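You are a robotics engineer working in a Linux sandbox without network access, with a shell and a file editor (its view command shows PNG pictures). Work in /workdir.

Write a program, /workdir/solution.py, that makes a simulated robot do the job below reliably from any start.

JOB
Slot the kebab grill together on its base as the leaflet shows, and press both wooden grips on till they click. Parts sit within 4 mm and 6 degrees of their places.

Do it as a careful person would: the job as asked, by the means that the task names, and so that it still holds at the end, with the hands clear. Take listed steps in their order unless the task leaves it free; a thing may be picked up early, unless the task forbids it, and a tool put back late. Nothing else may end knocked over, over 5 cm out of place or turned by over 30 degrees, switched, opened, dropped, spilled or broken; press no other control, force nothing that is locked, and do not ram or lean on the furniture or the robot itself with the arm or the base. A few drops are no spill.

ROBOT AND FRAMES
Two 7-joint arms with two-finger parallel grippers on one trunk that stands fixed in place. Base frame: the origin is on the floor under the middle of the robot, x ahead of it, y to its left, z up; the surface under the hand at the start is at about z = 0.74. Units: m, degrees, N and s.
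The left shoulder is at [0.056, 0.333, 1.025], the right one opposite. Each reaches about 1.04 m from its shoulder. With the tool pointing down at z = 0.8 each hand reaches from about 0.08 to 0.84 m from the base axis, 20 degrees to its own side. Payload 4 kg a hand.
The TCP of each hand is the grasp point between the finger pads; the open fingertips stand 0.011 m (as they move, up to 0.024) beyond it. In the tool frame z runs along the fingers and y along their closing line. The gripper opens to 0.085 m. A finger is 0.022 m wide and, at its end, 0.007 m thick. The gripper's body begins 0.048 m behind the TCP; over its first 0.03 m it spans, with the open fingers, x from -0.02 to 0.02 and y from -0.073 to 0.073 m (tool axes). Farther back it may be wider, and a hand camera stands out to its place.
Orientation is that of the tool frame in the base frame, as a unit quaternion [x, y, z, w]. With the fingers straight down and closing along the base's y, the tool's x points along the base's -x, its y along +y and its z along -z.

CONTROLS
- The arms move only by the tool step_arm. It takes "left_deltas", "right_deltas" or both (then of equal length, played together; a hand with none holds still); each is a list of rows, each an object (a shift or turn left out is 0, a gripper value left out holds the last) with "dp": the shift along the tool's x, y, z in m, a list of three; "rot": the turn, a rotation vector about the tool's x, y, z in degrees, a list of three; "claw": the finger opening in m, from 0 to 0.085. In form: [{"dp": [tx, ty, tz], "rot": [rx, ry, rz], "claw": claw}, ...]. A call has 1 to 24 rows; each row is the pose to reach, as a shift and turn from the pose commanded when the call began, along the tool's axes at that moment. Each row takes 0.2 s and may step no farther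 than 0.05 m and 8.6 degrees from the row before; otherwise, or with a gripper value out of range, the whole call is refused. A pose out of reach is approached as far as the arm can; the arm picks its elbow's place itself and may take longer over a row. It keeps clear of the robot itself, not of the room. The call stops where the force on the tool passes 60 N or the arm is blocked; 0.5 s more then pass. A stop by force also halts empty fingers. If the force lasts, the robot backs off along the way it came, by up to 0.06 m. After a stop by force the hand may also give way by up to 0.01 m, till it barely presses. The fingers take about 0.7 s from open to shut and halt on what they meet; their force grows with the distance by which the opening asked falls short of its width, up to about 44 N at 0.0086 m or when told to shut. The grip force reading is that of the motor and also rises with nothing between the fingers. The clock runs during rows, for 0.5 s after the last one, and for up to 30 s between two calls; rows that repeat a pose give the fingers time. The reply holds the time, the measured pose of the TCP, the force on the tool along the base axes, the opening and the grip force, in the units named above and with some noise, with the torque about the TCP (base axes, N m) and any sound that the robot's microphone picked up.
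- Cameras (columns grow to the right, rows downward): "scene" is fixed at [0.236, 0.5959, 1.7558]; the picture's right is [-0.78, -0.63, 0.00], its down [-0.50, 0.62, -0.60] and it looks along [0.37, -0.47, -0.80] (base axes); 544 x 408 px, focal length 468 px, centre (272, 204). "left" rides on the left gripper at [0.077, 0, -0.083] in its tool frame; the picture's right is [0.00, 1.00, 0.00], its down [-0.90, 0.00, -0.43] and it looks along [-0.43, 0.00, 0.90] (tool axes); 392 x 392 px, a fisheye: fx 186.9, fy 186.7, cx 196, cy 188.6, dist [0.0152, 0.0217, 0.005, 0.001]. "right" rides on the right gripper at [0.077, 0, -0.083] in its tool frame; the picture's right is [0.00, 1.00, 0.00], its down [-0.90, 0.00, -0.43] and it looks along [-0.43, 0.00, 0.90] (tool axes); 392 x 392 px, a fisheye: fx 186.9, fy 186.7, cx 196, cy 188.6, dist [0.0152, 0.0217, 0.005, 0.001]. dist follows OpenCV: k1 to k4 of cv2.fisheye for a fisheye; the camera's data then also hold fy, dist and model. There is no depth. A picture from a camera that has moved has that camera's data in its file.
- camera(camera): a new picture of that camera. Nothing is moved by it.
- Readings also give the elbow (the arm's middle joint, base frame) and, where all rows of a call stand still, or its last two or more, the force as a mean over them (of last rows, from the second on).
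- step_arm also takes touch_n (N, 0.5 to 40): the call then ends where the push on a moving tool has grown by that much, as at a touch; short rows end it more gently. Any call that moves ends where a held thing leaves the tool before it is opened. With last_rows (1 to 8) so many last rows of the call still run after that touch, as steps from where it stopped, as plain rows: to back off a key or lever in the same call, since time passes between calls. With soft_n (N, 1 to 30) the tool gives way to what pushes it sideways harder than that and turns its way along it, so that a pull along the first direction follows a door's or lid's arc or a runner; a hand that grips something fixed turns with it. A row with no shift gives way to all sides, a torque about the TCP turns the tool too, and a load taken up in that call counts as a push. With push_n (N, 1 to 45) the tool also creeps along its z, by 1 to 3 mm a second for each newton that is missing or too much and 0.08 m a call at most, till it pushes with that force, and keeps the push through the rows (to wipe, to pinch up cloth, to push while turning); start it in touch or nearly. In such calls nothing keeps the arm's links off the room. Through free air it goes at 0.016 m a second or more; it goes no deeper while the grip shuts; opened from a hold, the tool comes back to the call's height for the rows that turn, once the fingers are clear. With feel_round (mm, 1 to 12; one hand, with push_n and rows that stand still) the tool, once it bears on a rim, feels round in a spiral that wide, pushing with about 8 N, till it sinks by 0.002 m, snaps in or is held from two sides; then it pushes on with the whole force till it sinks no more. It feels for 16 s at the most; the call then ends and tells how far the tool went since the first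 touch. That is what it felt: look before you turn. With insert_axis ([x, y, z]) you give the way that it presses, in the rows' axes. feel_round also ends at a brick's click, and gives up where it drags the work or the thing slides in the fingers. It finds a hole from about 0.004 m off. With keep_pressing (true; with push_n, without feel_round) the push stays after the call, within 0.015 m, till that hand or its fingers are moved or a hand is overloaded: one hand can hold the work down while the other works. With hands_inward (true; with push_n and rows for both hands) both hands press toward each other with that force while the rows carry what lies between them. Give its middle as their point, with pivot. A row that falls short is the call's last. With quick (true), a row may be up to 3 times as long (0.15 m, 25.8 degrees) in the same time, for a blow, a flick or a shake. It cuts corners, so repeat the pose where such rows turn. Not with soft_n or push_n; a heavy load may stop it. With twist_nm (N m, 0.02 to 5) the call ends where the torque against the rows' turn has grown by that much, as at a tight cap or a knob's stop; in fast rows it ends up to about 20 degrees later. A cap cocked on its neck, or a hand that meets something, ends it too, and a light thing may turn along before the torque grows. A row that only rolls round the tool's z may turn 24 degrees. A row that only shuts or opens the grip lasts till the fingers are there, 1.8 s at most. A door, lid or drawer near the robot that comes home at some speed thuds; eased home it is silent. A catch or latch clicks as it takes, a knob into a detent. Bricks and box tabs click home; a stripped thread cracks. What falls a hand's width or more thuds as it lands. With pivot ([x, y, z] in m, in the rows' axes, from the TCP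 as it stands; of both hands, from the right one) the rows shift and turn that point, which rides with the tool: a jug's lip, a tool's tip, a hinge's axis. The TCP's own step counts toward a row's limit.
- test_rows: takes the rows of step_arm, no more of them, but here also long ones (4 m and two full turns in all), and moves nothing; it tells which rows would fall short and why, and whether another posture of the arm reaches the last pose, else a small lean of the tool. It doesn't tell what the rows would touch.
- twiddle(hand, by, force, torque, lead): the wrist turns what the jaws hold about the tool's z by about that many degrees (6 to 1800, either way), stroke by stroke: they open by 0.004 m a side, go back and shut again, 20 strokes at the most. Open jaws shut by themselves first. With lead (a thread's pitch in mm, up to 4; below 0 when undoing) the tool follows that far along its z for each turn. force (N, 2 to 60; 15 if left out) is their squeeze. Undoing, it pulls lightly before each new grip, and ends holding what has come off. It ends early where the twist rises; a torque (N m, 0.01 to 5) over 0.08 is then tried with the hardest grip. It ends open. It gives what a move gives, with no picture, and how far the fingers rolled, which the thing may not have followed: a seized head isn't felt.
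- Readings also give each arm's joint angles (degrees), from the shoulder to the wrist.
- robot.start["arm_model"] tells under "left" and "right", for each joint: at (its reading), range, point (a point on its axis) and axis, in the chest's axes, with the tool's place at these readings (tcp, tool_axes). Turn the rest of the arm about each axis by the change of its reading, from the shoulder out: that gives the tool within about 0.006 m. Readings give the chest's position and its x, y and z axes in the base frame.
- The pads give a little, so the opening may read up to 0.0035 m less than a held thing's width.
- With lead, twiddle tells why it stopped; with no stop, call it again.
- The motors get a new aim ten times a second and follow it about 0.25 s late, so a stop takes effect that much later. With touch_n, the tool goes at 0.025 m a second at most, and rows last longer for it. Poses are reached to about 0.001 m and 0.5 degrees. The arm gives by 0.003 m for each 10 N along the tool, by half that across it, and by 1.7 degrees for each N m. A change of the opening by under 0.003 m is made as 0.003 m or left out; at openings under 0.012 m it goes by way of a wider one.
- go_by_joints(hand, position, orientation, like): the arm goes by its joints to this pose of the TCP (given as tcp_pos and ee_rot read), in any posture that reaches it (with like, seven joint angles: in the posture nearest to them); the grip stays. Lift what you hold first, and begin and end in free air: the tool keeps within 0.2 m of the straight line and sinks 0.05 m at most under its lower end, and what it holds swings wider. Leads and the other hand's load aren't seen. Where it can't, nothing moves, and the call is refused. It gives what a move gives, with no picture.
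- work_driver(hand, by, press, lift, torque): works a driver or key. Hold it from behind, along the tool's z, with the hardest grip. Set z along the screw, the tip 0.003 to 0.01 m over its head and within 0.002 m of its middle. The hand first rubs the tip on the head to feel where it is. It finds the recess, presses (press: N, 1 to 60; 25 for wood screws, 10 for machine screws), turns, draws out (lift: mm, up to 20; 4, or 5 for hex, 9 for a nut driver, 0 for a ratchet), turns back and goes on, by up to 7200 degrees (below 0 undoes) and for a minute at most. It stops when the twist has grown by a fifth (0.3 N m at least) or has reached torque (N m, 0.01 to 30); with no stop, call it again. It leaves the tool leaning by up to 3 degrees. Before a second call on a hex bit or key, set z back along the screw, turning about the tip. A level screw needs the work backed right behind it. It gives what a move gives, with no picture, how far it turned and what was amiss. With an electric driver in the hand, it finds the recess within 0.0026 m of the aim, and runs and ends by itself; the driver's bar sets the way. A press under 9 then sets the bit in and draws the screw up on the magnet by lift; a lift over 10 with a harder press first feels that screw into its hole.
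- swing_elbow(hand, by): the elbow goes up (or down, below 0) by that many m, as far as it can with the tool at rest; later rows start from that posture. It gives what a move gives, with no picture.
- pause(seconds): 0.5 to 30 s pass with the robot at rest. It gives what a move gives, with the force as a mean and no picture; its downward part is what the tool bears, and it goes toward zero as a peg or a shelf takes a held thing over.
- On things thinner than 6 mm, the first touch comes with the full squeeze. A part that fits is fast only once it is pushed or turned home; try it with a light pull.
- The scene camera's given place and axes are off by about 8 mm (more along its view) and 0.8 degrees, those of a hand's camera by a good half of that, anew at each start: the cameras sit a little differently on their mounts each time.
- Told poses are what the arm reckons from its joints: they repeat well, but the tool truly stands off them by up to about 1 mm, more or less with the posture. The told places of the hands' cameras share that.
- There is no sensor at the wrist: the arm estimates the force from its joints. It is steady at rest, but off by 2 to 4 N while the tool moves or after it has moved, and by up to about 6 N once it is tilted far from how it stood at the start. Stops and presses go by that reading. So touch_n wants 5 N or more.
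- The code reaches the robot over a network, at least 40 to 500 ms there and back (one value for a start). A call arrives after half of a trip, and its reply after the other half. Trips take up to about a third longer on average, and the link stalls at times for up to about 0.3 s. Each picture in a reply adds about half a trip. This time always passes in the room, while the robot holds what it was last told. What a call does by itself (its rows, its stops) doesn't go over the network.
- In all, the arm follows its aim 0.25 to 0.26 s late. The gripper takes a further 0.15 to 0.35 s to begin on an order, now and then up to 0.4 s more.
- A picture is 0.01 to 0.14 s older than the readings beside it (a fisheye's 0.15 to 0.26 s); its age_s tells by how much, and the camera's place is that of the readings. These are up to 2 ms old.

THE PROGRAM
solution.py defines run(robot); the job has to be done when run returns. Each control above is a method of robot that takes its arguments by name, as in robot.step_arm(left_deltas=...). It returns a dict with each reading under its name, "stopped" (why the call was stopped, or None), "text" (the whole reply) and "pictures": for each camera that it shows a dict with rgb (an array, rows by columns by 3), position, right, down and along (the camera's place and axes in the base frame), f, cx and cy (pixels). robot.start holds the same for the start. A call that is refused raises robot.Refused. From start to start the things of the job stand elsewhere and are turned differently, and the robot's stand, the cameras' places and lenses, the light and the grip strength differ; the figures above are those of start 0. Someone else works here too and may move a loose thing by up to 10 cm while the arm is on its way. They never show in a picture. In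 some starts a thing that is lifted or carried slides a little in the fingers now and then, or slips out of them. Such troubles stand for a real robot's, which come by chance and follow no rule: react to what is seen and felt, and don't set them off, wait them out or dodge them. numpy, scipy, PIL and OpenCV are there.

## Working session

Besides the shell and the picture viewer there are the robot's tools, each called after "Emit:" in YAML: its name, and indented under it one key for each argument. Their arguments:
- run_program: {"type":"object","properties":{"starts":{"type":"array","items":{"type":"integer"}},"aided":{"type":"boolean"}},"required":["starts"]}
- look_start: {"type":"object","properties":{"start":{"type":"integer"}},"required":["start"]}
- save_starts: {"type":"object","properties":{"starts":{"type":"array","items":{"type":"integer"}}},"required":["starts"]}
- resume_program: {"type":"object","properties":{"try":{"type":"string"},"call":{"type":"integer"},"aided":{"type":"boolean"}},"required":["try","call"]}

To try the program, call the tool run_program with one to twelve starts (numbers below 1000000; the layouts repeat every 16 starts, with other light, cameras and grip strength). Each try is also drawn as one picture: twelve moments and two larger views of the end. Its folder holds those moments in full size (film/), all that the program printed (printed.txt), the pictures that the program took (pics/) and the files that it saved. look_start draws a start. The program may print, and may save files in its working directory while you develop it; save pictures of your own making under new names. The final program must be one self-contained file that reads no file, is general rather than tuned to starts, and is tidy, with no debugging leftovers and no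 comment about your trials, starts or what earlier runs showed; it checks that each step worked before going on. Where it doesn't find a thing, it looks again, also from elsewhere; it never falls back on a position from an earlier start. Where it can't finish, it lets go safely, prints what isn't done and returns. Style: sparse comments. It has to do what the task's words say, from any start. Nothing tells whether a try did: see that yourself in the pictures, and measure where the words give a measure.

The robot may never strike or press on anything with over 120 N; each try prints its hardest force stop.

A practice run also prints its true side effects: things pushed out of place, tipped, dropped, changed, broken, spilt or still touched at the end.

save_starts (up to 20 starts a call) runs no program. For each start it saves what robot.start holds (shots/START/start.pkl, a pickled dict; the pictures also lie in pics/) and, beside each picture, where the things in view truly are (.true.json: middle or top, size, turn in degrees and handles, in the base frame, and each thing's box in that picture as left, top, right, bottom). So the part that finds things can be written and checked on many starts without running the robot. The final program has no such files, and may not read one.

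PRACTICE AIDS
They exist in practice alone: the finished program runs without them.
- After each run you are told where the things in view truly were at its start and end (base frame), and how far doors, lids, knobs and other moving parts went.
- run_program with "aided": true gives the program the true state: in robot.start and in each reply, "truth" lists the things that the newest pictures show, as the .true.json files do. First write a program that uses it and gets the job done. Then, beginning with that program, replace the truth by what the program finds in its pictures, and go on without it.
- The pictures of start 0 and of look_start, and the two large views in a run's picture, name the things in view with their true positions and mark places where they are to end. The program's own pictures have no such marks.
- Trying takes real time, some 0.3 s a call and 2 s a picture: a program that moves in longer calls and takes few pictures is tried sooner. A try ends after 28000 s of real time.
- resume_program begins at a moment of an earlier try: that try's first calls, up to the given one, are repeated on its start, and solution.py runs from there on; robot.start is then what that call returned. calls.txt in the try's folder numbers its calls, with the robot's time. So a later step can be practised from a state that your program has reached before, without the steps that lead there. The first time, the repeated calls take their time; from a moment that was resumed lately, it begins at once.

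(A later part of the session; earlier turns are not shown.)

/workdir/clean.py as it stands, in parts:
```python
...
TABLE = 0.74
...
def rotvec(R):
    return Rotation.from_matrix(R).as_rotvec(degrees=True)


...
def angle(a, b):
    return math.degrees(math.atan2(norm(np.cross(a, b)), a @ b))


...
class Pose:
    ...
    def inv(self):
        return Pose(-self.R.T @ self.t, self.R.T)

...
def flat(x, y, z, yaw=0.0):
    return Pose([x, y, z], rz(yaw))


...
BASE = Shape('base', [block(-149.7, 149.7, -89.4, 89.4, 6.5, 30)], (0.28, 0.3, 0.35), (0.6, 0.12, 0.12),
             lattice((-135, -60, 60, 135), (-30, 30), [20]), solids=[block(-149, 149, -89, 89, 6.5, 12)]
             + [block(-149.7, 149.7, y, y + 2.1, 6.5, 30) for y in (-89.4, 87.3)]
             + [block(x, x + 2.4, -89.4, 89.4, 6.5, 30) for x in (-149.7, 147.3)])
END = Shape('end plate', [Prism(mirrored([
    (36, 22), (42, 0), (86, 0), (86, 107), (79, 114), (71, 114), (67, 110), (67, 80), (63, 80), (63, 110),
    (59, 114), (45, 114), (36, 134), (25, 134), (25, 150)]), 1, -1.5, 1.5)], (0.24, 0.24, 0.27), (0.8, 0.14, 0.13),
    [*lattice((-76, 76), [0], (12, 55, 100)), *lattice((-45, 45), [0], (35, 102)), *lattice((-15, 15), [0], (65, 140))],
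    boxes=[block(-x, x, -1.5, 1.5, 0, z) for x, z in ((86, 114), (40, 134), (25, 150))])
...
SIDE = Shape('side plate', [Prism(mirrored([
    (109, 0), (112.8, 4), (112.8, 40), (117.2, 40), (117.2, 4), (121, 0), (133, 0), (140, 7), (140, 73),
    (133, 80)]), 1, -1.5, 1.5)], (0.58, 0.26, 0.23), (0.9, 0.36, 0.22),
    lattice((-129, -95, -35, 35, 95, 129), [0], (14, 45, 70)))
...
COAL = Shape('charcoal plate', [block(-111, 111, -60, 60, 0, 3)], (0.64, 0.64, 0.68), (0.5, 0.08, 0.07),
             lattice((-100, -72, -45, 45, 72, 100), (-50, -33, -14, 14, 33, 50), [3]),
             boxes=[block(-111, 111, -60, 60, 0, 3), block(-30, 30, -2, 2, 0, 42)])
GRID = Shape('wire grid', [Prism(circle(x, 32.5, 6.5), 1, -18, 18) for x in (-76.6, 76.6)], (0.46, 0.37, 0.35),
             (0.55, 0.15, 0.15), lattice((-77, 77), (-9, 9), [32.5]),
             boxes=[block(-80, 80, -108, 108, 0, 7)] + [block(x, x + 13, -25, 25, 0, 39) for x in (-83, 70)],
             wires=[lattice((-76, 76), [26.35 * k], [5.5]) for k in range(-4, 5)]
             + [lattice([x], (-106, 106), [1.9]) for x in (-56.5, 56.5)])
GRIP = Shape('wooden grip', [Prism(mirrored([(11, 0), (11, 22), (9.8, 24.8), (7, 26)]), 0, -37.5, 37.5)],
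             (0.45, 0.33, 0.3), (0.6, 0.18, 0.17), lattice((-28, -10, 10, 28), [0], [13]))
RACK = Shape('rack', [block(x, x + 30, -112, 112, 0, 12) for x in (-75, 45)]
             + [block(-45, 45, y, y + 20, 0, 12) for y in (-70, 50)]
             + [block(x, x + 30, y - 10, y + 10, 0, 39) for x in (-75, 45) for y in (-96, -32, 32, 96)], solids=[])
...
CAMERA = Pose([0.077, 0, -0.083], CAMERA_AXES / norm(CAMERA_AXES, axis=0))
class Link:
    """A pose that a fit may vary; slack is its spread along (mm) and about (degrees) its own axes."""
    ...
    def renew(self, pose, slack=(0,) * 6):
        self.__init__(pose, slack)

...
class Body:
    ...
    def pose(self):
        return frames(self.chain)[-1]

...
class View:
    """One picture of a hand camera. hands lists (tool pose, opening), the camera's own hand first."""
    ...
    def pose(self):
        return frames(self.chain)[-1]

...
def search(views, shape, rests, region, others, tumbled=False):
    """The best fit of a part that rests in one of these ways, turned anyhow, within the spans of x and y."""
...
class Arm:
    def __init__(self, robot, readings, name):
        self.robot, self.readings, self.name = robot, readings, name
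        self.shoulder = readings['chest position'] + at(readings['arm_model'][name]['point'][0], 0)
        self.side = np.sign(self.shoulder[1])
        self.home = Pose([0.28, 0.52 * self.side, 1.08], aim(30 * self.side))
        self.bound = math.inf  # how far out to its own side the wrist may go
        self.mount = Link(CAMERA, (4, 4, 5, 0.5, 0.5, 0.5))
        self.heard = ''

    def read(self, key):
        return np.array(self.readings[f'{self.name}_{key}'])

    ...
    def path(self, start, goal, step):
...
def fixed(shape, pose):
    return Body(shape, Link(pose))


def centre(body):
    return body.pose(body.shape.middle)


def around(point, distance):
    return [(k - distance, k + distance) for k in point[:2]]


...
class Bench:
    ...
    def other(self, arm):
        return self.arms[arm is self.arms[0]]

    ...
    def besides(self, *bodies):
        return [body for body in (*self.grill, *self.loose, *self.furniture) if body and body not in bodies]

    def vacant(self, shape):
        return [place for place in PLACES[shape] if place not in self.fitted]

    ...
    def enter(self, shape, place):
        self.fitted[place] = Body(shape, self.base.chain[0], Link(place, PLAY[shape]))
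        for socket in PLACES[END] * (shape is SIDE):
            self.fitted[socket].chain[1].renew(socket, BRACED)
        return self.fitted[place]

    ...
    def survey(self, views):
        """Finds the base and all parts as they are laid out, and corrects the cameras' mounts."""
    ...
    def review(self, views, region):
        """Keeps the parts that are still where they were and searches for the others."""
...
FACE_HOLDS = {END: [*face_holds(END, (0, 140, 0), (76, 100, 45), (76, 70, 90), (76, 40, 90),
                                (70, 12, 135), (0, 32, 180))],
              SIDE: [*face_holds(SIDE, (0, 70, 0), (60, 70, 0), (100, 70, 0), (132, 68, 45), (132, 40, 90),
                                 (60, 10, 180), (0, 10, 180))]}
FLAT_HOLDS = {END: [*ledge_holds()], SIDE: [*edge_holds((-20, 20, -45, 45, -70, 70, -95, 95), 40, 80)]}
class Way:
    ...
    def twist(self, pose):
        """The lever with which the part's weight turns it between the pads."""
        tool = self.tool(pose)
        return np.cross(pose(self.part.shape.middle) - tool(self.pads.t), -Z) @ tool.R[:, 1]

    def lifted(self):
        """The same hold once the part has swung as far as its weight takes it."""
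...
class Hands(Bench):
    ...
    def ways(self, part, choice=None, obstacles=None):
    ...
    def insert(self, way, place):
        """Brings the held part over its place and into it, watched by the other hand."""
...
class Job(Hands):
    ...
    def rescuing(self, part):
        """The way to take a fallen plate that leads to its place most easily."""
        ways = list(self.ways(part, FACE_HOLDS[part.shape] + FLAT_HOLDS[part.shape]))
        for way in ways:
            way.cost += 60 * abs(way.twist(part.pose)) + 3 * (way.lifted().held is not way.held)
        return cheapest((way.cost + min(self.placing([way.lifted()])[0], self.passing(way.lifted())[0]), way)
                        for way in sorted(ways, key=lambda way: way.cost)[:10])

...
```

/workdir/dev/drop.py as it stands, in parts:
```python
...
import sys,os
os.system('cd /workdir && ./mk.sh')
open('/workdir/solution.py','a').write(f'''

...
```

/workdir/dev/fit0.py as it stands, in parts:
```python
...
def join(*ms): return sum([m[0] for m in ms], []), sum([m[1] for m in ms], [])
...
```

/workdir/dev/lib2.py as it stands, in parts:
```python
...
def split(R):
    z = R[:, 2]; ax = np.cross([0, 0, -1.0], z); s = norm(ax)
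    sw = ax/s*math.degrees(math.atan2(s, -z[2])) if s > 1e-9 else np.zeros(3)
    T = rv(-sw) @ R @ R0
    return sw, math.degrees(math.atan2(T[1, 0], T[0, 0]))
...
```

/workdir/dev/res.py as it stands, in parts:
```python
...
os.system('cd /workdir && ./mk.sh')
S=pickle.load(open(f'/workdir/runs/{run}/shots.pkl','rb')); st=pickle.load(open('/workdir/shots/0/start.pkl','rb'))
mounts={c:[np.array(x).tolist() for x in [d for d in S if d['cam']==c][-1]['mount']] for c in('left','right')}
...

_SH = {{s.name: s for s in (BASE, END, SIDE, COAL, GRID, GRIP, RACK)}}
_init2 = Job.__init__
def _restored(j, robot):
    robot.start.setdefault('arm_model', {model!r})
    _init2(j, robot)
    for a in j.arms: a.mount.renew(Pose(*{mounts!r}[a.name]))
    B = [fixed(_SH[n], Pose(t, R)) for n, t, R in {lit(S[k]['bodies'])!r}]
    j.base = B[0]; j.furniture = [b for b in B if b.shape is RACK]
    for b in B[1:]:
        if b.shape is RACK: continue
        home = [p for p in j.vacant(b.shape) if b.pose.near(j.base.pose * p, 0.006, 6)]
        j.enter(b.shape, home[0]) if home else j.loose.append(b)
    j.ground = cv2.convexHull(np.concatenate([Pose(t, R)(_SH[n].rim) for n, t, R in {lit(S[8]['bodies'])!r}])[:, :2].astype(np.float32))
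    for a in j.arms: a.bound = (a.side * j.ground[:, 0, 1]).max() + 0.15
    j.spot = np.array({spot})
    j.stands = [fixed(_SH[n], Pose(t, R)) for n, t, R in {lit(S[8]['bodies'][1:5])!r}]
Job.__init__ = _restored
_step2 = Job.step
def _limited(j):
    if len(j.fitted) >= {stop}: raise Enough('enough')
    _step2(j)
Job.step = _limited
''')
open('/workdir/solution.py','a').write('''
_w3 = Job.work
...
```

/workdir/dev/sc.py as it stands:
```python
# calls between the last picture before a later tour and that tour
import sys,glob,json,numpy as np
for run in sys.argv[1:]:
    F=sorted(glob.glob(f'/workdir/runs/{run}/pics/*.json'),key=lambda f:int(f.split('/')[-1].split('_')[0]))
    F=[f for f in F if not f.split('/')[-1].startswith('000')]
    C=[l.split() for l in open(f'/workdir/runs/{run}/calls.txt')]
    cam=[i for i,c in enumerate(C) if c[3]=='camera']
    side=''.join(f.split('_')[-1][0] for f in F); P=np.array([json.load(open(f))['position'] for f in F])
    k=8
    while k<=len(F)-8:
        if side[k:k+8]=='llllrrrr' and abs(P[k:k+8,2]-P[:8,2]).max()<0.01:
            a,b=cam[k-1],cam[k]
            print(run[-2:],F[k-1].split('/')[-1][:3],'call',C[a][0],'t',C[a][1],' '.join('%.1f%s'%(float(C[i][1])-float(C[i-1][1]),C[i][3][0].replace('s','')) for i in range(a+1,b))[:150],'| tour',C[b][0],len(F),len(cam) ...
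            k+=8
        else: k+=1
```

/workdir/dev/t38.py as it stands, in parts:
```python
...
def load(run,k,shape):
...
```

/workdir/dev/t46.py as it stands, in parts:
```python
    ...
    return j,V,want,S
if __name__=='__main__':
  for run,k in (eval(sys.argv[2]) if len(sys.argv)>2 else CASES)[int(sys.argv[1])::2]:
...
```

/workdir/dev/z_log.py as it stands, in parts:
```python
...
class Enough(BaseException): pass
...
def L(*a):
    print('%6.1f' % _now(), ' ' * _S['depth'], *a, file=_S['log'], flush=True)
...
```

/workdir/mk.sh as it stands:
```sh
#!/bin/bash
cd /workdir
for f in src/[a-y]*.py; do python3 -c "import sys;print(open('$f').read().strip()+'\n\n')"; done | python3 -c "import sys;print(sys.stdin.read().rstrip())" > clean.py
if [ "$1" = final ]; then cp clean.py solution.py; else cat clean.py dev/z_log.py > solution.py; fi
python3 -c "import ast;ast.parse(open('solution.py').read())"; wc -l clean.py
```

```bash
cd /workdir; export OMP_NUM_THREADS=1; cat > dev/off.py <<'EOF'
# offline state of a final-build run from its saved pictures
import sys,pickle,os,glob,json; sys.path.insert(0,'/workdir')
from clean import *
np.set_printoptions(suppress=True,linewidth=200,precision=3)
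SH={s.name:s for s in (BASE,END,SIDE,COAL,GRID,GRIP,RACK)}
class Rb: pass
def files(run):
    F=sorted(glob.glob(f'/workdir/runs/{run}/pics/*.json'),key=lambda f:int(f.split('/')[-1].split('_')[0]))
    return [f for f in F if not f.split('/')[-1].startswith('000')]
def view(j,f,gap=0.0):
    d=json.load(open(f)); d['rgb']=cv2.imread(f[:-4]+'png')[...,::-1]; a=j.arms['right' in f.split('/')[-1]]
    tool=Pose(d['position'],Rotation.from_matrix(np.stack([d['right'],d['down'],d['along']],1)).as_matrix())*CAMERA.inv()
    return View(d,a.mount,[(tool,gap),(j.other(a).home,0.0)])
def tour(j,run,n):
    F=files(run); k=[int(f.split('/')[-1].split('_')[0]) for f in F].index(n); return [view(j,f) for f in F[k:k+8]]
def surveyed(run):
    r=Rb(); r.start=pickle.load(open('/workdir/shots/0/start.pkl','rb')); j=Job(r); c=f'/workdir/v/{run}.pkl'
    if not os.path.exists(c):
        j.survey([view(j,f) for f in files(run)[:8]])
        pickle.dump(dict(mounts={a.name:(a.mount.pose.t.tolist(),a.mount.pose.R.tolist()) for a in j.arms},
            bodies=[(b.shape.name,b.pose.t.tolist(),b.pose.R.tolist()) for b in j.besides()],ground=j.ground.tolist(),bounds=[float(a.bound) for a in j.arms]),open(c,'wb'))
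    D=pickle.load(open(c,'rb'))
    for a,b in zip(j.arms,D['bounds']): a.mount.renew(Pose(*D['mounts'][a.name])); a.bound=b
    B=[fixed(SH[n],Pose(t,R)) for n,t,R in D['bodies']]
    j.base,j.loose,j.furniture,j.ground=B[0],B[1:-1],B[-1:],np.array(D['ground'],np.float32)
    return j,D
if __name__=='__main__':
    run,base,stop,spot,tries=sys.argv[1],eval(sys.argv[2]),sys.argv[3],sys.argv[4],sys.argv[5]
    j,D=surveyed(run); os.system('cd /workdir && ./mk.sh')
    model={a:{'point':[np.array(j.robot.start['arm_model'][a]['point'][0]).tolist()]} for a in('left','right')}
    open('/workdir/solution.py','a').write(f'''

_SH = {{s.name: s for s in (BASE, END, SIDE, COAL, GRID, GRIP, RACK)}}
_D = {D!r}
_init2 = Job.__init__
def _restored(j, robot):
    robot.start.setdefault('arm_model', {model!r})
    _init2(j, robot)
    for a, b in zip(j.arms, _D['bounds']): a.mount.renew(Pose(*_D['mounts'][a.name])); a.bound = b
    B = [fixed(_SH[n], Pose(t, R)) for n, t, R in _D['bodies']]
    j.base, j.loose, j.furniture, j.ground = fixed(BASE, flat({base[0]}, {base[1]}, TABLE, {base[2]})), B[1:-1], B[-1:], np.array(_D['ground'], np.float32)
    j.spot = np.array({spot})
Job.__init__ = _restored
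_step2 = Job.step
def _limited(j):
    if len(j.fitted) >= {stop}: raise Enough('enough')
    _step2(j)
Job.step = _limited
_w3 = Job.work
def _few(j, attempt):
    if attempt >= {tries}: L('GIVEUP'); raise Enough('giveup')
    _w3(j, attempt)
Job.work = _few
''')
EOF
./mk.sh; cat > dev/t60.py <<'EOF'
import sys,time; sys.path.insert(0,'/workdir/dev')
from off import *
run,base,n,spot=sys.argv[1],eval(sys.argv[2]),int(sys.argv[3]),eval(sys.argv[4])
j,D=surveyed(run); j.base.chain[0].renew(flat(base[0],base[1],TABLE,base[2]))
t0=time.time(); V=tour(j,run,n); j.review(V,around(np.array(spot),0.14))
for b in j.besides(): print(b.shape.name,centre(b),'yaw %.0f tilt %.0f'%(b.pose.yaw,b.pose.tilt),b.tumbled,'%.2f %.2f'%(b.score,b.rating),b in j.fitted.values())
print('%.0fs'%(time.time()-t0))
pickle.dump([(b.shape.name,b.pose.t,b.pose.R,b.tumbled,b in j.fitted.values()) for b in j.besides()],open(f'/workdir/v/{run}_{n}.pkl','wb'))
EOF
ls runs/052_start69/pics | grep png | tr '\n' ' ' | cut -c700-2200; echo
(python3 dev/t60.py 052_start65 "(0.557,0.036,-90)" 485 "[0.46,0.2]" > v/a.txt 2>&1 &) ; python3 dev/sc.py 052_start69 | cut -c1-200; sleep 100; cat v/a.txt
```

```text
1850 clean.py
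 478_left.png 486_right.png 491_right.png 514_left.png 521_left.png 528_left.png 533_left.png 544_right.png 551_right.png 558_right.png 566_right.png 577_left.png 584_left.png 591_left.png 596_left.png 604_right.png 611_right.png 615_right.png 622_right.png 633_left.png 640_left.png 647_left.png 652_left.png 661_right.png 668_right.png 676_right.png 683_right.png 694_left.png 701_left.png 708_left.png 714_left.png 725_right.png 732_right.png 739_right.png 746_right.png 757_left.png 764_left.png 771_left.png 777_left.png 787_right.png 795_right.png 800_right.png 806_right.png 813_left.png 818_left.png 825_left.png 832_left.png 841_right.png 847_right.png 854_right.png 862_right.png 

69 491 call 444 t 750.3 1.5 1.3 1.2 1.3 3.6 1.2 1.4 1.2 1.2 2.2 1.8 5.2 1.4 4.6g 1.2 1.3 2.7g 1.3 1.5 1.3 1.3 | tour 466 100 100
69 566 call 516 t 889.5 1.4 6.0g 1.3 31.2 3.6g 1.3 1.2 1.4 1.3 | tour 526 100 100
69 622 call 570 t 1029.4 1.5 6.6g 1.2 31.3 2.6g 1.3 1.3 1.3 1.4 | tour 580 100 100
69 683 call 628 t 1174.1 1.4 6.1g 1.4 31.2 3.1g 1.3 1.2 1.3 1.2 | tour 638 100 100
69 746 call 689 t 1321.7 1.4 6.3g 1.2 31.3 3.0g 1.2 1.3 1.3 1.2 | tour 699 100 100
69 806 call 747 t 1465.5 1.3 6.4g 1.3 31.4 2.8g 1.3 | tour 754 100 100
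base [0.556 0.037 0.758] yaw -90 tilt 1 False 0.95 0.00 False
end plate [0.556 0.153 0.825] yaw -0 tilt 1 False 0.75 0.00 True
end plate [ 0.556 -0.078  0.828] yaw -0 tilt 1 False 0.71 0.00 True
side plate [0.62  0.037 0.832] yaw -90 tilt 0 False 0.84 0.00 True
wire grid [ 0.606 -0.284  0.759] yaw 170 tilt 0 False 0.78 0.00 False
charcoal plate [ 0.397 -0.285  0.762] yaw 75 tilt 1 False 0.97 0.00 False
wooden grip [ 0.329 -0.008  0.751] yaw 86 tilt 90 False 0.92 0.00 False
wooden grip [0.403 0.023 0.751] yaw -8 tilt 90 False 0.80 0.00 False
side plate [0.438 0.221 0.74 ] yaw 19 tilt 88 True 0.99 0.99 False
rack [0.5   0.39  0.759] yaw 90 tilt 0 False 0.00 0.00 False
24s
```

```bash
cd /workdir; export OMP_NUM_THREADS=1; (python3 dev/t60.py 052_start69 "(0.58,0.068,85)" 514 "[0.6,0.05]" > v/a.txt 2>&1 &); (python3 dev/t60.py 052_start65 "(0.557,0.036,-90)" 688 "[0.46,0.2]" | grep side ); cat > dev/t61.py <<'EOF'
import sys,time; sys.path.insert(0,'/workdir/dev')
from off import *
def state(run,n):
    j,D=surveyed(run); B=pickle.load(open(f'/workdir/v/{run}_{n}.pkl','rb')); j.base=fixed(BASE,flat(*B[0][1][:2],TABLE,Pose(R=B[0][2]).yaw)); j.loose=[]
    for nm,t,R,tum,fit_ in B[1:-1]:
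        b=Body(SH[nm],Link(Pose(t,R)),tumbled=tum)
        if fit_: j.enter(b.shape,min(j.vacant(b.shape),key=lambda p:norm((j.base.pose*p).t-t)))
        else: j.loose.append(b)
    return j
def lean(t): return angle(t.R[:,2],-Z)
def show(w):
    g=w.held.inv(); l=w.lifted()
    return '%s w%.0f c%.1f at %s dir %s lean %.0f twist %.0f swing %.0f'%(w.arm.name,w.width*1e3,w.cost,(g.t*1e3).round(),g.R[:,2].round(2),lean(w.tool()),1e3*w.twist(w.part.pose),norm(rotvec(l.held.R.T@w.held.R)))
if __name__=='__main__':
    j=state(sys.argv[1],sys.argv[2]); part=[p for p in j.loose if p.tumbled][0]
    W=sorted(j.ways(part,FACE_HOLDS[part.shape]+FLAT_HOLDS[part.shape]),key=lambda w:w.cost+60*abs(w.twist(part.pose)))
    print(len(W))
    for w in W[:12]: print(show(w))
    t0=time.time(); o=j.rescuing(part); print('chosen',o and (o[0],show(o[1])),'%.0fs'%(time.time()-t0))
EOF
python3 dev/t61.py 052_start65 485;  python3 dev/t61.py 052_start65 688; sleep 20; cat v/a.txt
```

```text
side plate [0.62  0.037 0.832] yaw -90 tilt 1 False 0.95 0.00 True
side plate [0.445 0.204 0.74 ] yaw 22 tilt 88 True 0.97 0.97 False
18
left w80 c2.6 at [-20.  11.  40.] dir [-0. -1. -0.] lean 2 twist -20 swing 0
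left w80 c2.1 at [-45.  11.  40.] dir [-0. -1. -0.] lean 2 twist -45 swing 74
right w80 c3.7 at [-20.  11.  40.] dir [-0. -1. -0.] lean 2 twist -20 swing 0
left w80 c4.1 at [-20.  11.  40.] dir [-0. -1. -0.] lean 2 twist 20 swing 0
right w80 c3.2 at [-45.  11.  40.] dir [-0. -1. -0.] lean 2 twist -45 swing 74
right w80 c4.8 at [-20.  11.  40.] dir [-0. -1. -0.] lean 2 twist 20 swing 0
left w80 c3.5 at [-45.  11.  40.] dir [-0. -1. -0.] lean 2 twist 45 swing 74
left w80 c2.2 at [-70.  11.  40.] dir [-0. -1. -0.] lean 2 twist -70 swing 80
right w80 c4.1 at [-45.  11.  40.] dir [-0. -1. -0.] lean 2 twist 45 swing 74
right w80 c3.1 at [-70.  11.  40.] dir [-0. -1. -0.] lean 2 twist -70 swing 80
left w80 c3.5 at [-70.  11.  40.] dir [-0. -1. -0.] lean 2 twist 70 swing 80
left w80 c2.3 at [-95.  11.  40.] dir [-0. -1. -0.] lean 2 twist -95 swing 82
chosen (np.float64(14.238059384553381), 'left w80 c7.8 at [-45.  11.  40.] dir [-0. -1. -0.] lean 2 twist -45 swing 74') 27s
16
left w80 c2.1 at [-45.  11.  40.] dir [ 0. -1. -0.] lean 2 twist -45 swing 74
right w80 c3.0 at [-45.  11.  40.] dir [ 0. -1. -0.] lean 2 twist -45 swing 74
left w80 c3.1 at [-45.  11.  40.] dir [ 0. -1. -0.] lean 2 twist 45 swing 74
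left w80 c2.1 at [-70.  11.  40.] dir [ 0. -1. -0.] lean 2 twist -70 swing 80
left w80 c5.6 at [-20.  11.  40.] dir [ 0. -1. -0.] lean 2 twist -20 swing 0
right w80 c4.2 at [-45.  11.  40.] dir [ 0. -1. -0.] lean 2 twist 45 swing 74
right w80 c2.9 at [-70.  11.  40.] dir [ 0. -1. -0.] lean 2 twist -70 swing 80
left w80 c3.0 at [-70.  11.  40.] dir [ 0. -1. -0.] lean 2 twist 70 swing 80
right w80 c6.6 at [-20.  11.  40.] dir [ 0. -1. -0.] lean 2 twist -20 swing 0
left w80 c2.1 at [-95.  11.  40.] dir [ 0. -1. -0.] lean 2 twist -95 swing 82
left w80 c6.8 at [-20.  11.  40.] dir [ 0. -1. -0.] lean 2 twist 20 swing 0
right w80 c4.0 at [-70.  11.  40.] dir [ 0. -1. -0.] lean 2 twist 70 swing 80
chosen (np.float64(14.23861194295296), 'left w80 c7.8 at [-45.  11.  40.] dir [ 0. -1. -0.] lean 2 twist -45 swing 74') 28s
base [0.58  0.069 0.758] yaw 85 tilt 0 False 0.95 0.00 False
end plate [ 0.57  -0.046  0.827] yaw 175 tilt 0 False 0.69 0.00 True
end plate [0.591 0.184 0.827] yaw 175 tilt 0 False 0.78 0.00 True
side plate [0.644 0.063 0.832] yaw 85 tilt 1 False 0.75 0.00 True
side plate [0.515 0.075 0.832] yaw 85 tilt 0 False 0.90 0.00 True
charcoal plate [0.58  0.069 0.816] yaw 85 tilt 0 False 0.85 0.00 True
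wooden grip [0.43  0.107 0.751] yaw 103 tilt 90 False 0.95 0.00 False
wooden grip [0.376 0.201 0.751] yaw 138 tilt 90 False 0.97 0.00 False
wire grid [ 0.685 -0.011  0.819] yaw -177 tilt 73 True 0.68 0.68 False
rack [0.549 0.392 0.759] yaw 90 tilt 0 False 0.00 0.00 False
68s
```

```bash
cd /workdir; cat dev/r.sh; for f in runs/04[6-9]_*/log.txt runs/05[01]_*/log.txt; do grep -A4 -E ">rescue.* w(7[0-9]|8[0-9]) " $f | grep -E "rescue|<take" | cut -c1-110 | sed "s|^|${f:5:12} |"; done | head -5; for f in runs/04[6-9]_*/log.txt runs/05[01]_*/log.txt; do grep -A3 -E "<take .* w(7[0-9]|8[0-9]) " $f | grep -v track | cut -c1-150 | sed "s|^|${f:5:12} |" | head -8; done | head -70
```

```text
#!/bin/bash
# rescue lines of runs
for r in "$@"; do echo "== $r"; grep -a "DROP\|fallen\|rescue\|hand_over\|hanging\|\* \|SETBACK\|<take\|>install\|GIVEUP\|BUG" /workdir/runs/$r/log.txt | grep -av "hardest press\|far: [0-9]*.\]\|REFUSED\|TROUBLE\|wood\|as much as was asked" | sed -E "s/; the commanded pose is now the measured one//; s/stopped in row//; s/\[\('grill base.*\(' end plate'/END/; s/, \('side plate.*//; s/  +/ /g" | cut -c1-${W:-210}; done
046_start49/  489.1  >rescue right side[0.459 0.305 0.795] y-90 w79  lean69 c6.5
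046_start49/  795.7  >rescue right side[ 0.697 -0.076  0.746] y79 w80  lean2 c8.7
046_start52/  468.4  >rescue right side[0.429 0.289 0.798] y97 w80  lean59 c5.1
046_start52/  789.3  >rescue left side[0.505 0.284 0.778] y76 w80  lean1 c2.0
046_start52/  839.8   <take left side[0.506 0.284 0.778] y76 w80  lean0 c2.0 gap 0.0796 force 42.0 span 0.454 [  3.  41.   
046_start48/ 1144.6   <take right wood[ 0.599 -0.301  0.751] y-120 w76 P[ 0.6  -0.3   0.74] y-120 lean25 c1.2 gap 0.076 force 25.0 span 0.657 [ -4.  66.  -1.  54. 
046_start48/ 1144.6   <headroom 0.79 cpu 0
046_start48/ --
046_start48/ 1350.9   <take right wood[ 0.624 -0.225  0.751] y-121 w76 P[ 0.625 -0.225  0.74 ] y-120 lean25 c1.2 gap 0.076 force 25.2 span 0.680 [  2.  70.  -2.  4
046_start48/ 1350.9   <headroom 0.79 cpu 0
046_start49/  854.2   <take right side[ 0.697 -0.077  0.747] y79 w80  lean2 c8.7 gap 0.08 force 31.8 span 0.657 [17. 64.  0. 54.  1. 63. 62.]
046_start49/  854.2   >hand_over right side[ 0.697 -0.077  0.747] y79 w80  lean80 c8.7 left side[ 0.48  -0.1    1.052] y60 w3  lean45 c0.0
046_start49/  884.0   <hand_over right side[ 0.697 -0.077  0.747] y79 w80  lean58 c8.7 cpu 1
046_start49/  884.0   >hand_over right side[ 0.697 -0.077  0.747] y79 w80  lean58 c8.7 left side[0.48 0.05 0.97] y60 w3  lean0 c0.0
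046_start49/ --
046_start49/ 1957.0   <take right wood[ 0.549 -0.276  0.751] y59 w76 P[ 0.55  -0.275  0.74 ] y60 lean25 c1.2 gap 0.076 force 31.7 span 0.606 [ -3.  60.  -2.  70. -
046_start49/ 1957.0   <headroom 0.79 cpu 0
046_start49/ --
046_start50/ 1000.8   <take right wood[ 0.601 -0.374  0.751] y60 w76 P[ 0.6   -0.375  0.74 ] y60 lean25 c1.2 gap 0.0759 force 23.4 span 0.667 [-10.  68.  -0.  50. 
046_start50/ 1000.8   <headroom 0.79 cpu 0
046_start50/ --
046_start50/ 1204.7   <take right wood[ 0.626 -0.326  0.751] y-60 w76 P[ 0.625 -0.325  0.74 ] y-60 lean25 c1.2 gap 0.0759 force 23.3 span 0.688 [10. 71. 12. 42.  0
046_start50/ 1204.7   <headroom 0.79 cpu 0
046_start51/  913.0   <take right wood[ 0.624 -0.303  0.751] y120 w76 P[ 0.625 -0.3    0.74 ] y120 lean25 c1.3 gap 0.076 force 35.7 span 0.690 [ 9. 71.  4. 41.  6.
046_start51/  913.0   <headroom 0.79 cpu 0
046_start51/ --
046_start51/ 1163.9   <take right wood[ 0.601 -0.302  0.751] y120 w76 P[ 0.6  -0.3   0.74] y120 lean25 c1.2 gap 0.076 force 36.8 span 0.667 [ 9. 67.  4. 50.  6. 86
046_start51/ 1163.9   <headroom 0.79 cpu 0
046_start52/  536.8   <take right side[0.429 0.289 0.798] y97 w80  lean60 c5.1 gap 0.08 force 35.3 span 0.556 [ 82.  63.   6.  83.  87.  49. 120.]
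046_start52/  536.8   >hand_over right side[0.429 0.289 0.798] y97 w80  lean60 c5.1 left side[0.48  0.05  1.042] y-173 w3  lean34 c5.0
046_start52/  576.4   <hand_over left side[0.482 0.043 1.045] y-173 w3  lean35 c5.0 cpu 1
046_start52/  576.4   >install left side[0.482 0.043 1.045] y-173 w3  lean35 c5.0 P[ 0.    -0.065  0.052] y0
046_start52/ --
046_start52/  839.8   <take left side[0.506 0.284 0.778] y76 w80  lean0 c2.0 gap 0.0796 force 42.0 span 0.454 [  3.  41.   0. 105.  -0.  34. -79.]
046_start52/  839.8   >hand_over left side[0.506 0.284 0.778] y76 w80  lean0 c2.0 right side[ 0.48  -0.1    1.042] y-7 w3  lean34 c5.0
046_start52/  867.8   <hand_over right side[ 0.482 -0.096  1.045] y-7 w3  lean34 c5.0 cpu 1
046_start53/  842.3   <take right wood[ 0.475 -0.201  0.751] y-120 w76 P[ 0.475 -0.2    0.74 ] y-120 lean25 c1.2 gap 0.0759 force 22.0 span 0.534 [  4.  52.  -3.  
046_start53/  842.3   <headroom 0.79 cpu 0
046_start53/  863.1     * SHORT right from [ 0.4673 -0.1952  0.7981] to [ 0.4673 -0.1952  1.03  ] [ 0.78 -0.46 -0.43] at [ 0.4679 -0.1957  0.8583] [ 0.78 -0.45 -0.
046_start53/ --
046_start53/ 1124.5   <take right wood[ 0.475 -0.198  0.751] y-120 w76 P[ 0.475 -0.2    0.74 ] y-120 lean25 c1.2 gap 0.0759 force 22.5 span 0.537 [  4.  53.  -4.  
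046_start53/ 1124.5   <headroom 0.79 cpu 0
046_start53/ 1146.0     * SHORT right from [ 0.4675 -0.1958  0.7979] to [ 0.4675 -0.1958  1.03  ] [ 0.78 -0.45 -0.42] at [ 0.4674 -0.1962  0.8583] [ 0.78 -0.45 -0.
046_start54/  990.2   <take right wood[ 0.526 -0.176  0.751] y-120 w76 P[ 0.525 -0.175  0.74 ] y-120 lean25 c1.2 gap 0.076 force 35.0 span 0.589 [  6.  58.  -4.  7
046_start54/  990.2   <headroom 0.79 cpu 0
046_start54/ --
046_start54/ 1240.1   <take right wood[ 0.601 -0.175  0.751] y-90 w76 P[ 0.6   -0.175  0.74 ] y-90 lean25 c1.7 gap 0.076 force 35.3 span 0.694 [ 13.  72.  -1.  39.
046_start54/ 1240.1   <headroom 0.79 cpu 0
046_start55/  889.4   <take right wood[ 0.476 -0.425  0.751] y30 w76 P[ 0.475 -0.425  0.74 ] y30 lean25 c1.2 gap 0.0759 force 23.5 span 0.528 [-26.  52.  -3.  89. 
046_start55/  889.4   <headroom 0.79 cpu 0
046_start55/ --
046_start55/ 1099.8   <take right wood[ 0.401 -0.025  0.751] y180 w76 P[ 0.4   -0.025  0.74 ] y-180 lean25 c1.2 gap 0.0759 force 24.4 span 0.560 [54. 55.  4. 82. 1
046_start55/ 1099.8   <headroom 0.79 cpu 0
046_start56/  892.3   <take right wood[ 0.5   -0.176  0.751] y-120 w76 P[ 0.5   -0.175  0.74 ] y-120 lean25 c1.2 gap 0.076 force 29.5 span 0.566 [  7.  55.  -3.  8
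046_start56/  892.3   <headroom 0.79 cpu 0
046_start56/ --
046_start56/ 1101.2   <take right wood[ 0.574 -0.101  0.751] y90 w76 P[ 0.574 -0.1    0.74 ] y90 lean25 c1.3 gap 0.076 force 29.4 span 0.688 [ 18.  71.  -4.  42.  
046_start56/ 1101.2   <headroom 0.79 cpu 0
046_start57/ 1227.7   <take right wood[ 0.5   -0.2    0.751] y-30 w76 P[ 0.5  -0.2   0.74] y-30 lean25 c1.2 gap 0.076 force 23.8 span 0.564 [28. 55.  4. 81. 12. 65
046_start57/ 1227.7   <headroom 0.79 cpu 0
046_start57/ --
046_start57/ 1428.2   <take right wood[ 0.5   -0.177  0.751] y-120 w76 P[ 0.5   -0.175  0.74 ] y-120 lean25 c1.2 gap 0.076 force 23.8 span 0.564 [  6.  55.  -4.  8
046_start57/ 1428.2   <headroom 0.79 cpu 0
046_start58/ 1370.7   <take right wood[ 0.6   -0.251  0.751] y120 w76 P[ 0.6  -0.25  0.74] y120 lean25 c1.2 gap 0.0761 force 21.6 span 0.675 [13. 69.  3. 47.  5. 8
046_start58/ 1370.7   <headroom 0.79 cpu 0
046_start58/ --
046_start58/ 1566.1   <take left wood[0.705 0.11  0.752] y141 w76 P[ 0.425 -0.263  0.751] y-0 lean0 c3.0 gap 0.0761 force 22.4 span 0.683 [ 20.  68.   3.  44.  -2.
046_start58/ 1566.1   <headroom 0.95 cpu 0
046_start58/ 1588.2  >relay right wood[ 0.425 -0.25   0.751] y-0 w26 P[ 0.539 -0.294  0.751] y-120 lean0 c0.0
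046_start58/ --
046_start58/ 1682.5   <take right wood[ 0.551 -0.3    0.751] y-120 w76 P[ 0.55 -0.3   0.74] y-120 lean25 c1.2 gap 0.0761 force 21.3 span 0.609 [ -5.  60.  -2.  69.
046_start59/  840.4   <take right wood[ 0.551 -0.276  0.751] y60 w76 P[ 0.55  -0.275  0.74 ] y60 lean25 c1.2 gap 0.0762 force 27.7 span 0.611 [ -2.  60.  -2.  69. 
046_start59/  840.4   <headroom 0.79 cpu 0
046_start59/ --
046_start59/ 1059.8   <take right wood[ 0.55  -0.275  0.751] y-120 w76 P[ 0.55  -0.275  0.74 ] y-120 lean25 c1.2 gap 0.0762 force 27.9 span 0.610 [ -2.  60.  -2.  
```

```bash
cd /workdir; for f in runs/04[7-9]_*/log.txt runs/05[01]_*/log.txt; do grep -a -A3 -E "<take .*side.* w(7[0-9]|8[0-9]) " $f | grep -av "track\|^--" | sed -E 's/ span .*//; s/  +/ /g' | cut -c1-125 | sed "s|^|${f:5:12} |" | head -9; done | head -60
```

```text
051_start112 1059.7 <take left side[0.621 0.265 0.778] y-80 w79 lean11 c6.9 gap 0.0788 force 30.9
051_start112 1059.7 >hand_over left side[0.621 0.265 0.778] y-80 w79 lean95 c6.9 right side[0.48 0.05 1.052] y120 w3 lean45 c0.0
051_start112 1065.9 * left [0.6261 0.2209 0.8721] F [2.1 0.8 0.2] gap 0.0711 ['stopped in row 14 (left hand): the held thing left the tool
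051_start112 1065.9 TROUBLE in hand_over the part slipped out of the fingers
051_start112 1253.8 <take left side[0.608 0.231 0.78 ] y-81 w80 lean29 c7.9 gap 0.0794 force 32.0
051_start112 1253.8 >hand_over left side[0.608 0.231 0.78 ] y-81 w80 lean87 c7.9 right side[ 0.48 -0.1 0.97] y90 w3 lean0 c0.0
051_start112 1263.5 * REFUSED go_by_joints left it found no way there; nothing moved [0.6189 0.1893 1.1741] [28. 23. 3. 60. 22. 80. 50.] [
051_start112 1284.9 hanging #67 slid [0.5 0.9 5.6] [ -0. -76. -0.3] 0.91 err [-0.3 1.2 0.9] t0/1
051_start120  921.0 <take left side[0.367 0.361 0.742] y89 w80 lean1 c8.1 gap 0.0801 force 34.1
051_start120  921.0 >hand_over left side[0.367 0.361 0.742] y89 w80 lean74 c8.1 right side[ 0.48 -0.1 1.052] y90 w3 lean45 c0.0
051_start120  949.6 hanging #58 slid [0.1 0.2 0.8] [ 2. 72.2 1.4] 0.96 err [-0.8 1.7 0.9] t43/43
051_start120  949.6 <hand_over left side[0.367 0.361 0.742] y89 w80 lean4 c8.1 cpu 1
051_start120 1132.4 <take right side[ 0.6 -0.264 0.766] y-16 w80 lean24 c8.9 gap 0.0801 force 33.0
051_start120 1132.4 >hand_over right side[ 0.6 -0.264 0.766] y-16 w80 lean85 c8.9 left side[0.48 0.05 0.97] y90 w3 lean0 c0.0
051_start120 1144.8 * REFUSED go_by_joints right it found no way there; nothing moved [ 0.5318 -0.2406 1.1875] [ 39. 37. 46. 39. -2. 117. 
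051_start120 1144.8 * REFUSED go_by_joints right it found no way there; nothing moved [ 0.5318 -0.2406 1.1875] [ 39. 37. 46. 39. -2. 117. 
051_start122  700.1 <take right side[0.493 0.25 0.834] y93 w80 lean54 c2.3 gap 0.0797 force 41.3
051_start122  700.1 >hand_over right side[0.493 0.25 0.834] y93 w80 lean54 c2.3 left side[0.48 0.05 0.963] y136 w3 lean76 c5.0
051_start122  724.1 hanging #48 slid [-1.1 0.7 4.5] [-0.4 0.4 0.2] 0.98 err [ 0.4 -0.7 0.8] t80/80
051_start122  734.0 <hand_over left side[0.479 0.049 0.968] y136 w3 lean77 c5.0 cpu 1
051_start127 1118.7 <take left side[0.44 0.306 0.749] y82 w80 lean16 c4.8 gap 0.0801 force 25.3
051_start127 1118.7 >hand_over left side[0.44 0.306 0.749] y82 w80 lean16 c4.8 right side[ 0.58 -0.1 1.042] y127 w3 lean39 c4.7
051_start127 1142.9 hanging #66 slid [-6.9 -0.4 -3. ] [-0.2 66.1 0.7] 0.89 err [3.8 7.1 2.4] t50/50
051_start127 1142.9 <hand_over left side[0.44 0.306 0.749] y82 w80 lean80 c4.8 cpu 1
```

```bash
cd /workdir; cat > dev/t62.py <<'EOF'
import glob,re,collections
n=collections.Counter(); out=collections.defaultdict(list)
for f in sorted(glob.glob('/workdir/runs/0*/log.txt')):
    L=open(f,errors='ignore').read().splitlines()
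    if any('DROP' in l for l in L) or not any('>survey' in l or 'base[' in l for l in L[:12]): continue
    cur=None; first=True
    for l in L:
        m=re.search(r'^\s*([\d.]+)\s+<take (left|right) (\w+)',l)
        if m: cur=m.group(3); t0=float(m.group(1)); n[cur]+=1; first=True
        if cur and 'left the tool' in l and '*' in l: out[cur].append('%s:OUT@%.0f'%(f[14:26].replace('_start','/').strip('/l'),float(l.split()[0])-t0)); cur=None
        m=re.search(r'gauge .* slid \[([^\]]*)\]',l)
        if m and cur and first:
            first=False; s=[float(x) for x in m.group(1).split()]
            if max(map(abs,s))>2.5: out[cur].append('%s:%.0f,%.0f'%(f[14:26].replace('_start','/').strip('/l'),s[0],s[2]))
print(n)
for k,v in out.items(): print(k,len(v),' '.join(v)[:1300])
EOF
python3 dev/t62.py
```

```text
Counter({'wood': 321, 'end': 168, 'side': 126, 'wire': 70, 'char': 62, 'base': 24})
end 86 015/1:-0,3 016/10:-3,1 016/11:OUT@4 016/4:-2,5 016/7:-3,1 017/17:-2,3 017/18:1,5 017/19:-1,3 017/20:-0,4 017/21:OUT@4 017/22:1,-5 017/22:-1,4 017/25:1,-7 017/29:2,4 017/31:-2,5 018/10:-2,3 018/16:0,3 018/17:-3,1 018/17:-2,4 018/18:4,1 018/19:-1,3 018/20:-0,6 018/21:-0,-4 018/25:-1,-7 018/28:-2,3 019/10:OUT@4 019/10:-2,-6 019/17:-3,4 019/19:-1,4 019/20:OUT@4 019/21:-2,4 019/22:OUT@4 019/22:-0,-15 019/23:-0,3 019/23:-1,3 019/24:0,-6 019/29:0,3 019/29:0,3 019/30:1,5 021/20:OUT@7 023/20:0,163 023/20:OUT@42 024/20:OUT@9 026/20:OUT@5 026/20:OUT@4 026/20:OUT@11 033/32:3,2 033/33:-2,3 033/35:-1,4 033/36:-0,4 033/37:-2,3 033/38:-0,-4 033/39:-2,4 033/39:3,-8 033/41:0,-12 033/41:-1,3 033/43:-4,3 043/10:-0,73 043/10:OUT@4 043/10:-3,-2 044/2:OUT@4 044/2:OUT@4 044/2:OUT@4 044/2:-0,-8 044/2:OUT@128 044/2:OUT@3 044/2:OUT@2 045/3:-5,-2 045/3:OUT@3 046/48:-3,-2 046/49:-4,-18 046/51:-1,3 046/52:-0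,4 046/53:-1,3 046/54:1,4 046/57:-1,3 046/58:OUT@4 046/58:OUT@4 046/58:-3,-2 046/58:1,3 046/59:-0,3 047/2:OUT@7 047/2:-2,3 048/104:OUT@4 048/107:OUT@3 048/107:2,-5
side 33 016/10:OUT@4 016/7:-3,-0 016/8:0,3 017/20:-0,-3 017/20:OUT@3 017/28:-1,-5 017/28:OUT@4 018/10:-2,3 018/10:-1,-4 018/20:0,3 018/20:-1,4 018/21:-1,-4 018/22:-0,-4 018/25:-2,-18 019/21:-1,3 019/22:-1,-5 019/23:-3,-1 019/24:-1,-6 033/32:-3,3 033/33:-2,-4 033/38:-1,3 033/41:OUT@3 033/41:-1,-9 033/43:-3,1 033/43:-3,4 046/48:-2,3 046/49:OUT@5 046/49:OUT@46 046/49:OUT@4 046/49:OUT@5 046/49:-0,-3 046/52:OUT@4 046/52:OUT@4
wire 18 016/8:1,3 017/25:OUT@27 018/10:3,10 018/16:OUT@8 018/17:-0,3 018/18:-5,-11 018/19:1,3 018/20:OUT@8 018/20:OUT@336 018/21:OUT@4 018/21:-3,15 018/22:-6,-12 018/28:-2,-7 019/16:OUT@2 019/21:OUT@7 033/39:OUT@6 046/49:OUT@5 046/57:-2,-6
wood 27 017/16:OUT@3 017/26:0,-3 018/25:OUT@2 018/31:-2,4 019/16:0,-3 019/16:OUT@6 019/16:OUT@4 019/19:-0,4 019/22:OUT@5 019/24:2,4 019/30:1,3 033/32:1,-3 033/34:0,4 033/35:-1,3 033/38:OUT@4 033/38:OUT@5 033/38:OUT@2 033/40:0,4 033/43:0,3 033/43:-1,4 046/50:-1,5 046/54:1,3 046/54:-0,4 046/57:OUT@2 046/57:-1,3 046/59:-1,3 046/59:-0,6
char 13 017/22:OUT@3 018/16:OUT@3 018/16:-1,-4 018/22:OUT@4 018/22:OUT@3 033/32:-1,-4 033/33:-1,-5 033/39:-1,-4 046/49:0,-4 046/52:1,-6 046/57:OUT@3 046/57:-1,-6 046/58:OUT@4
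```

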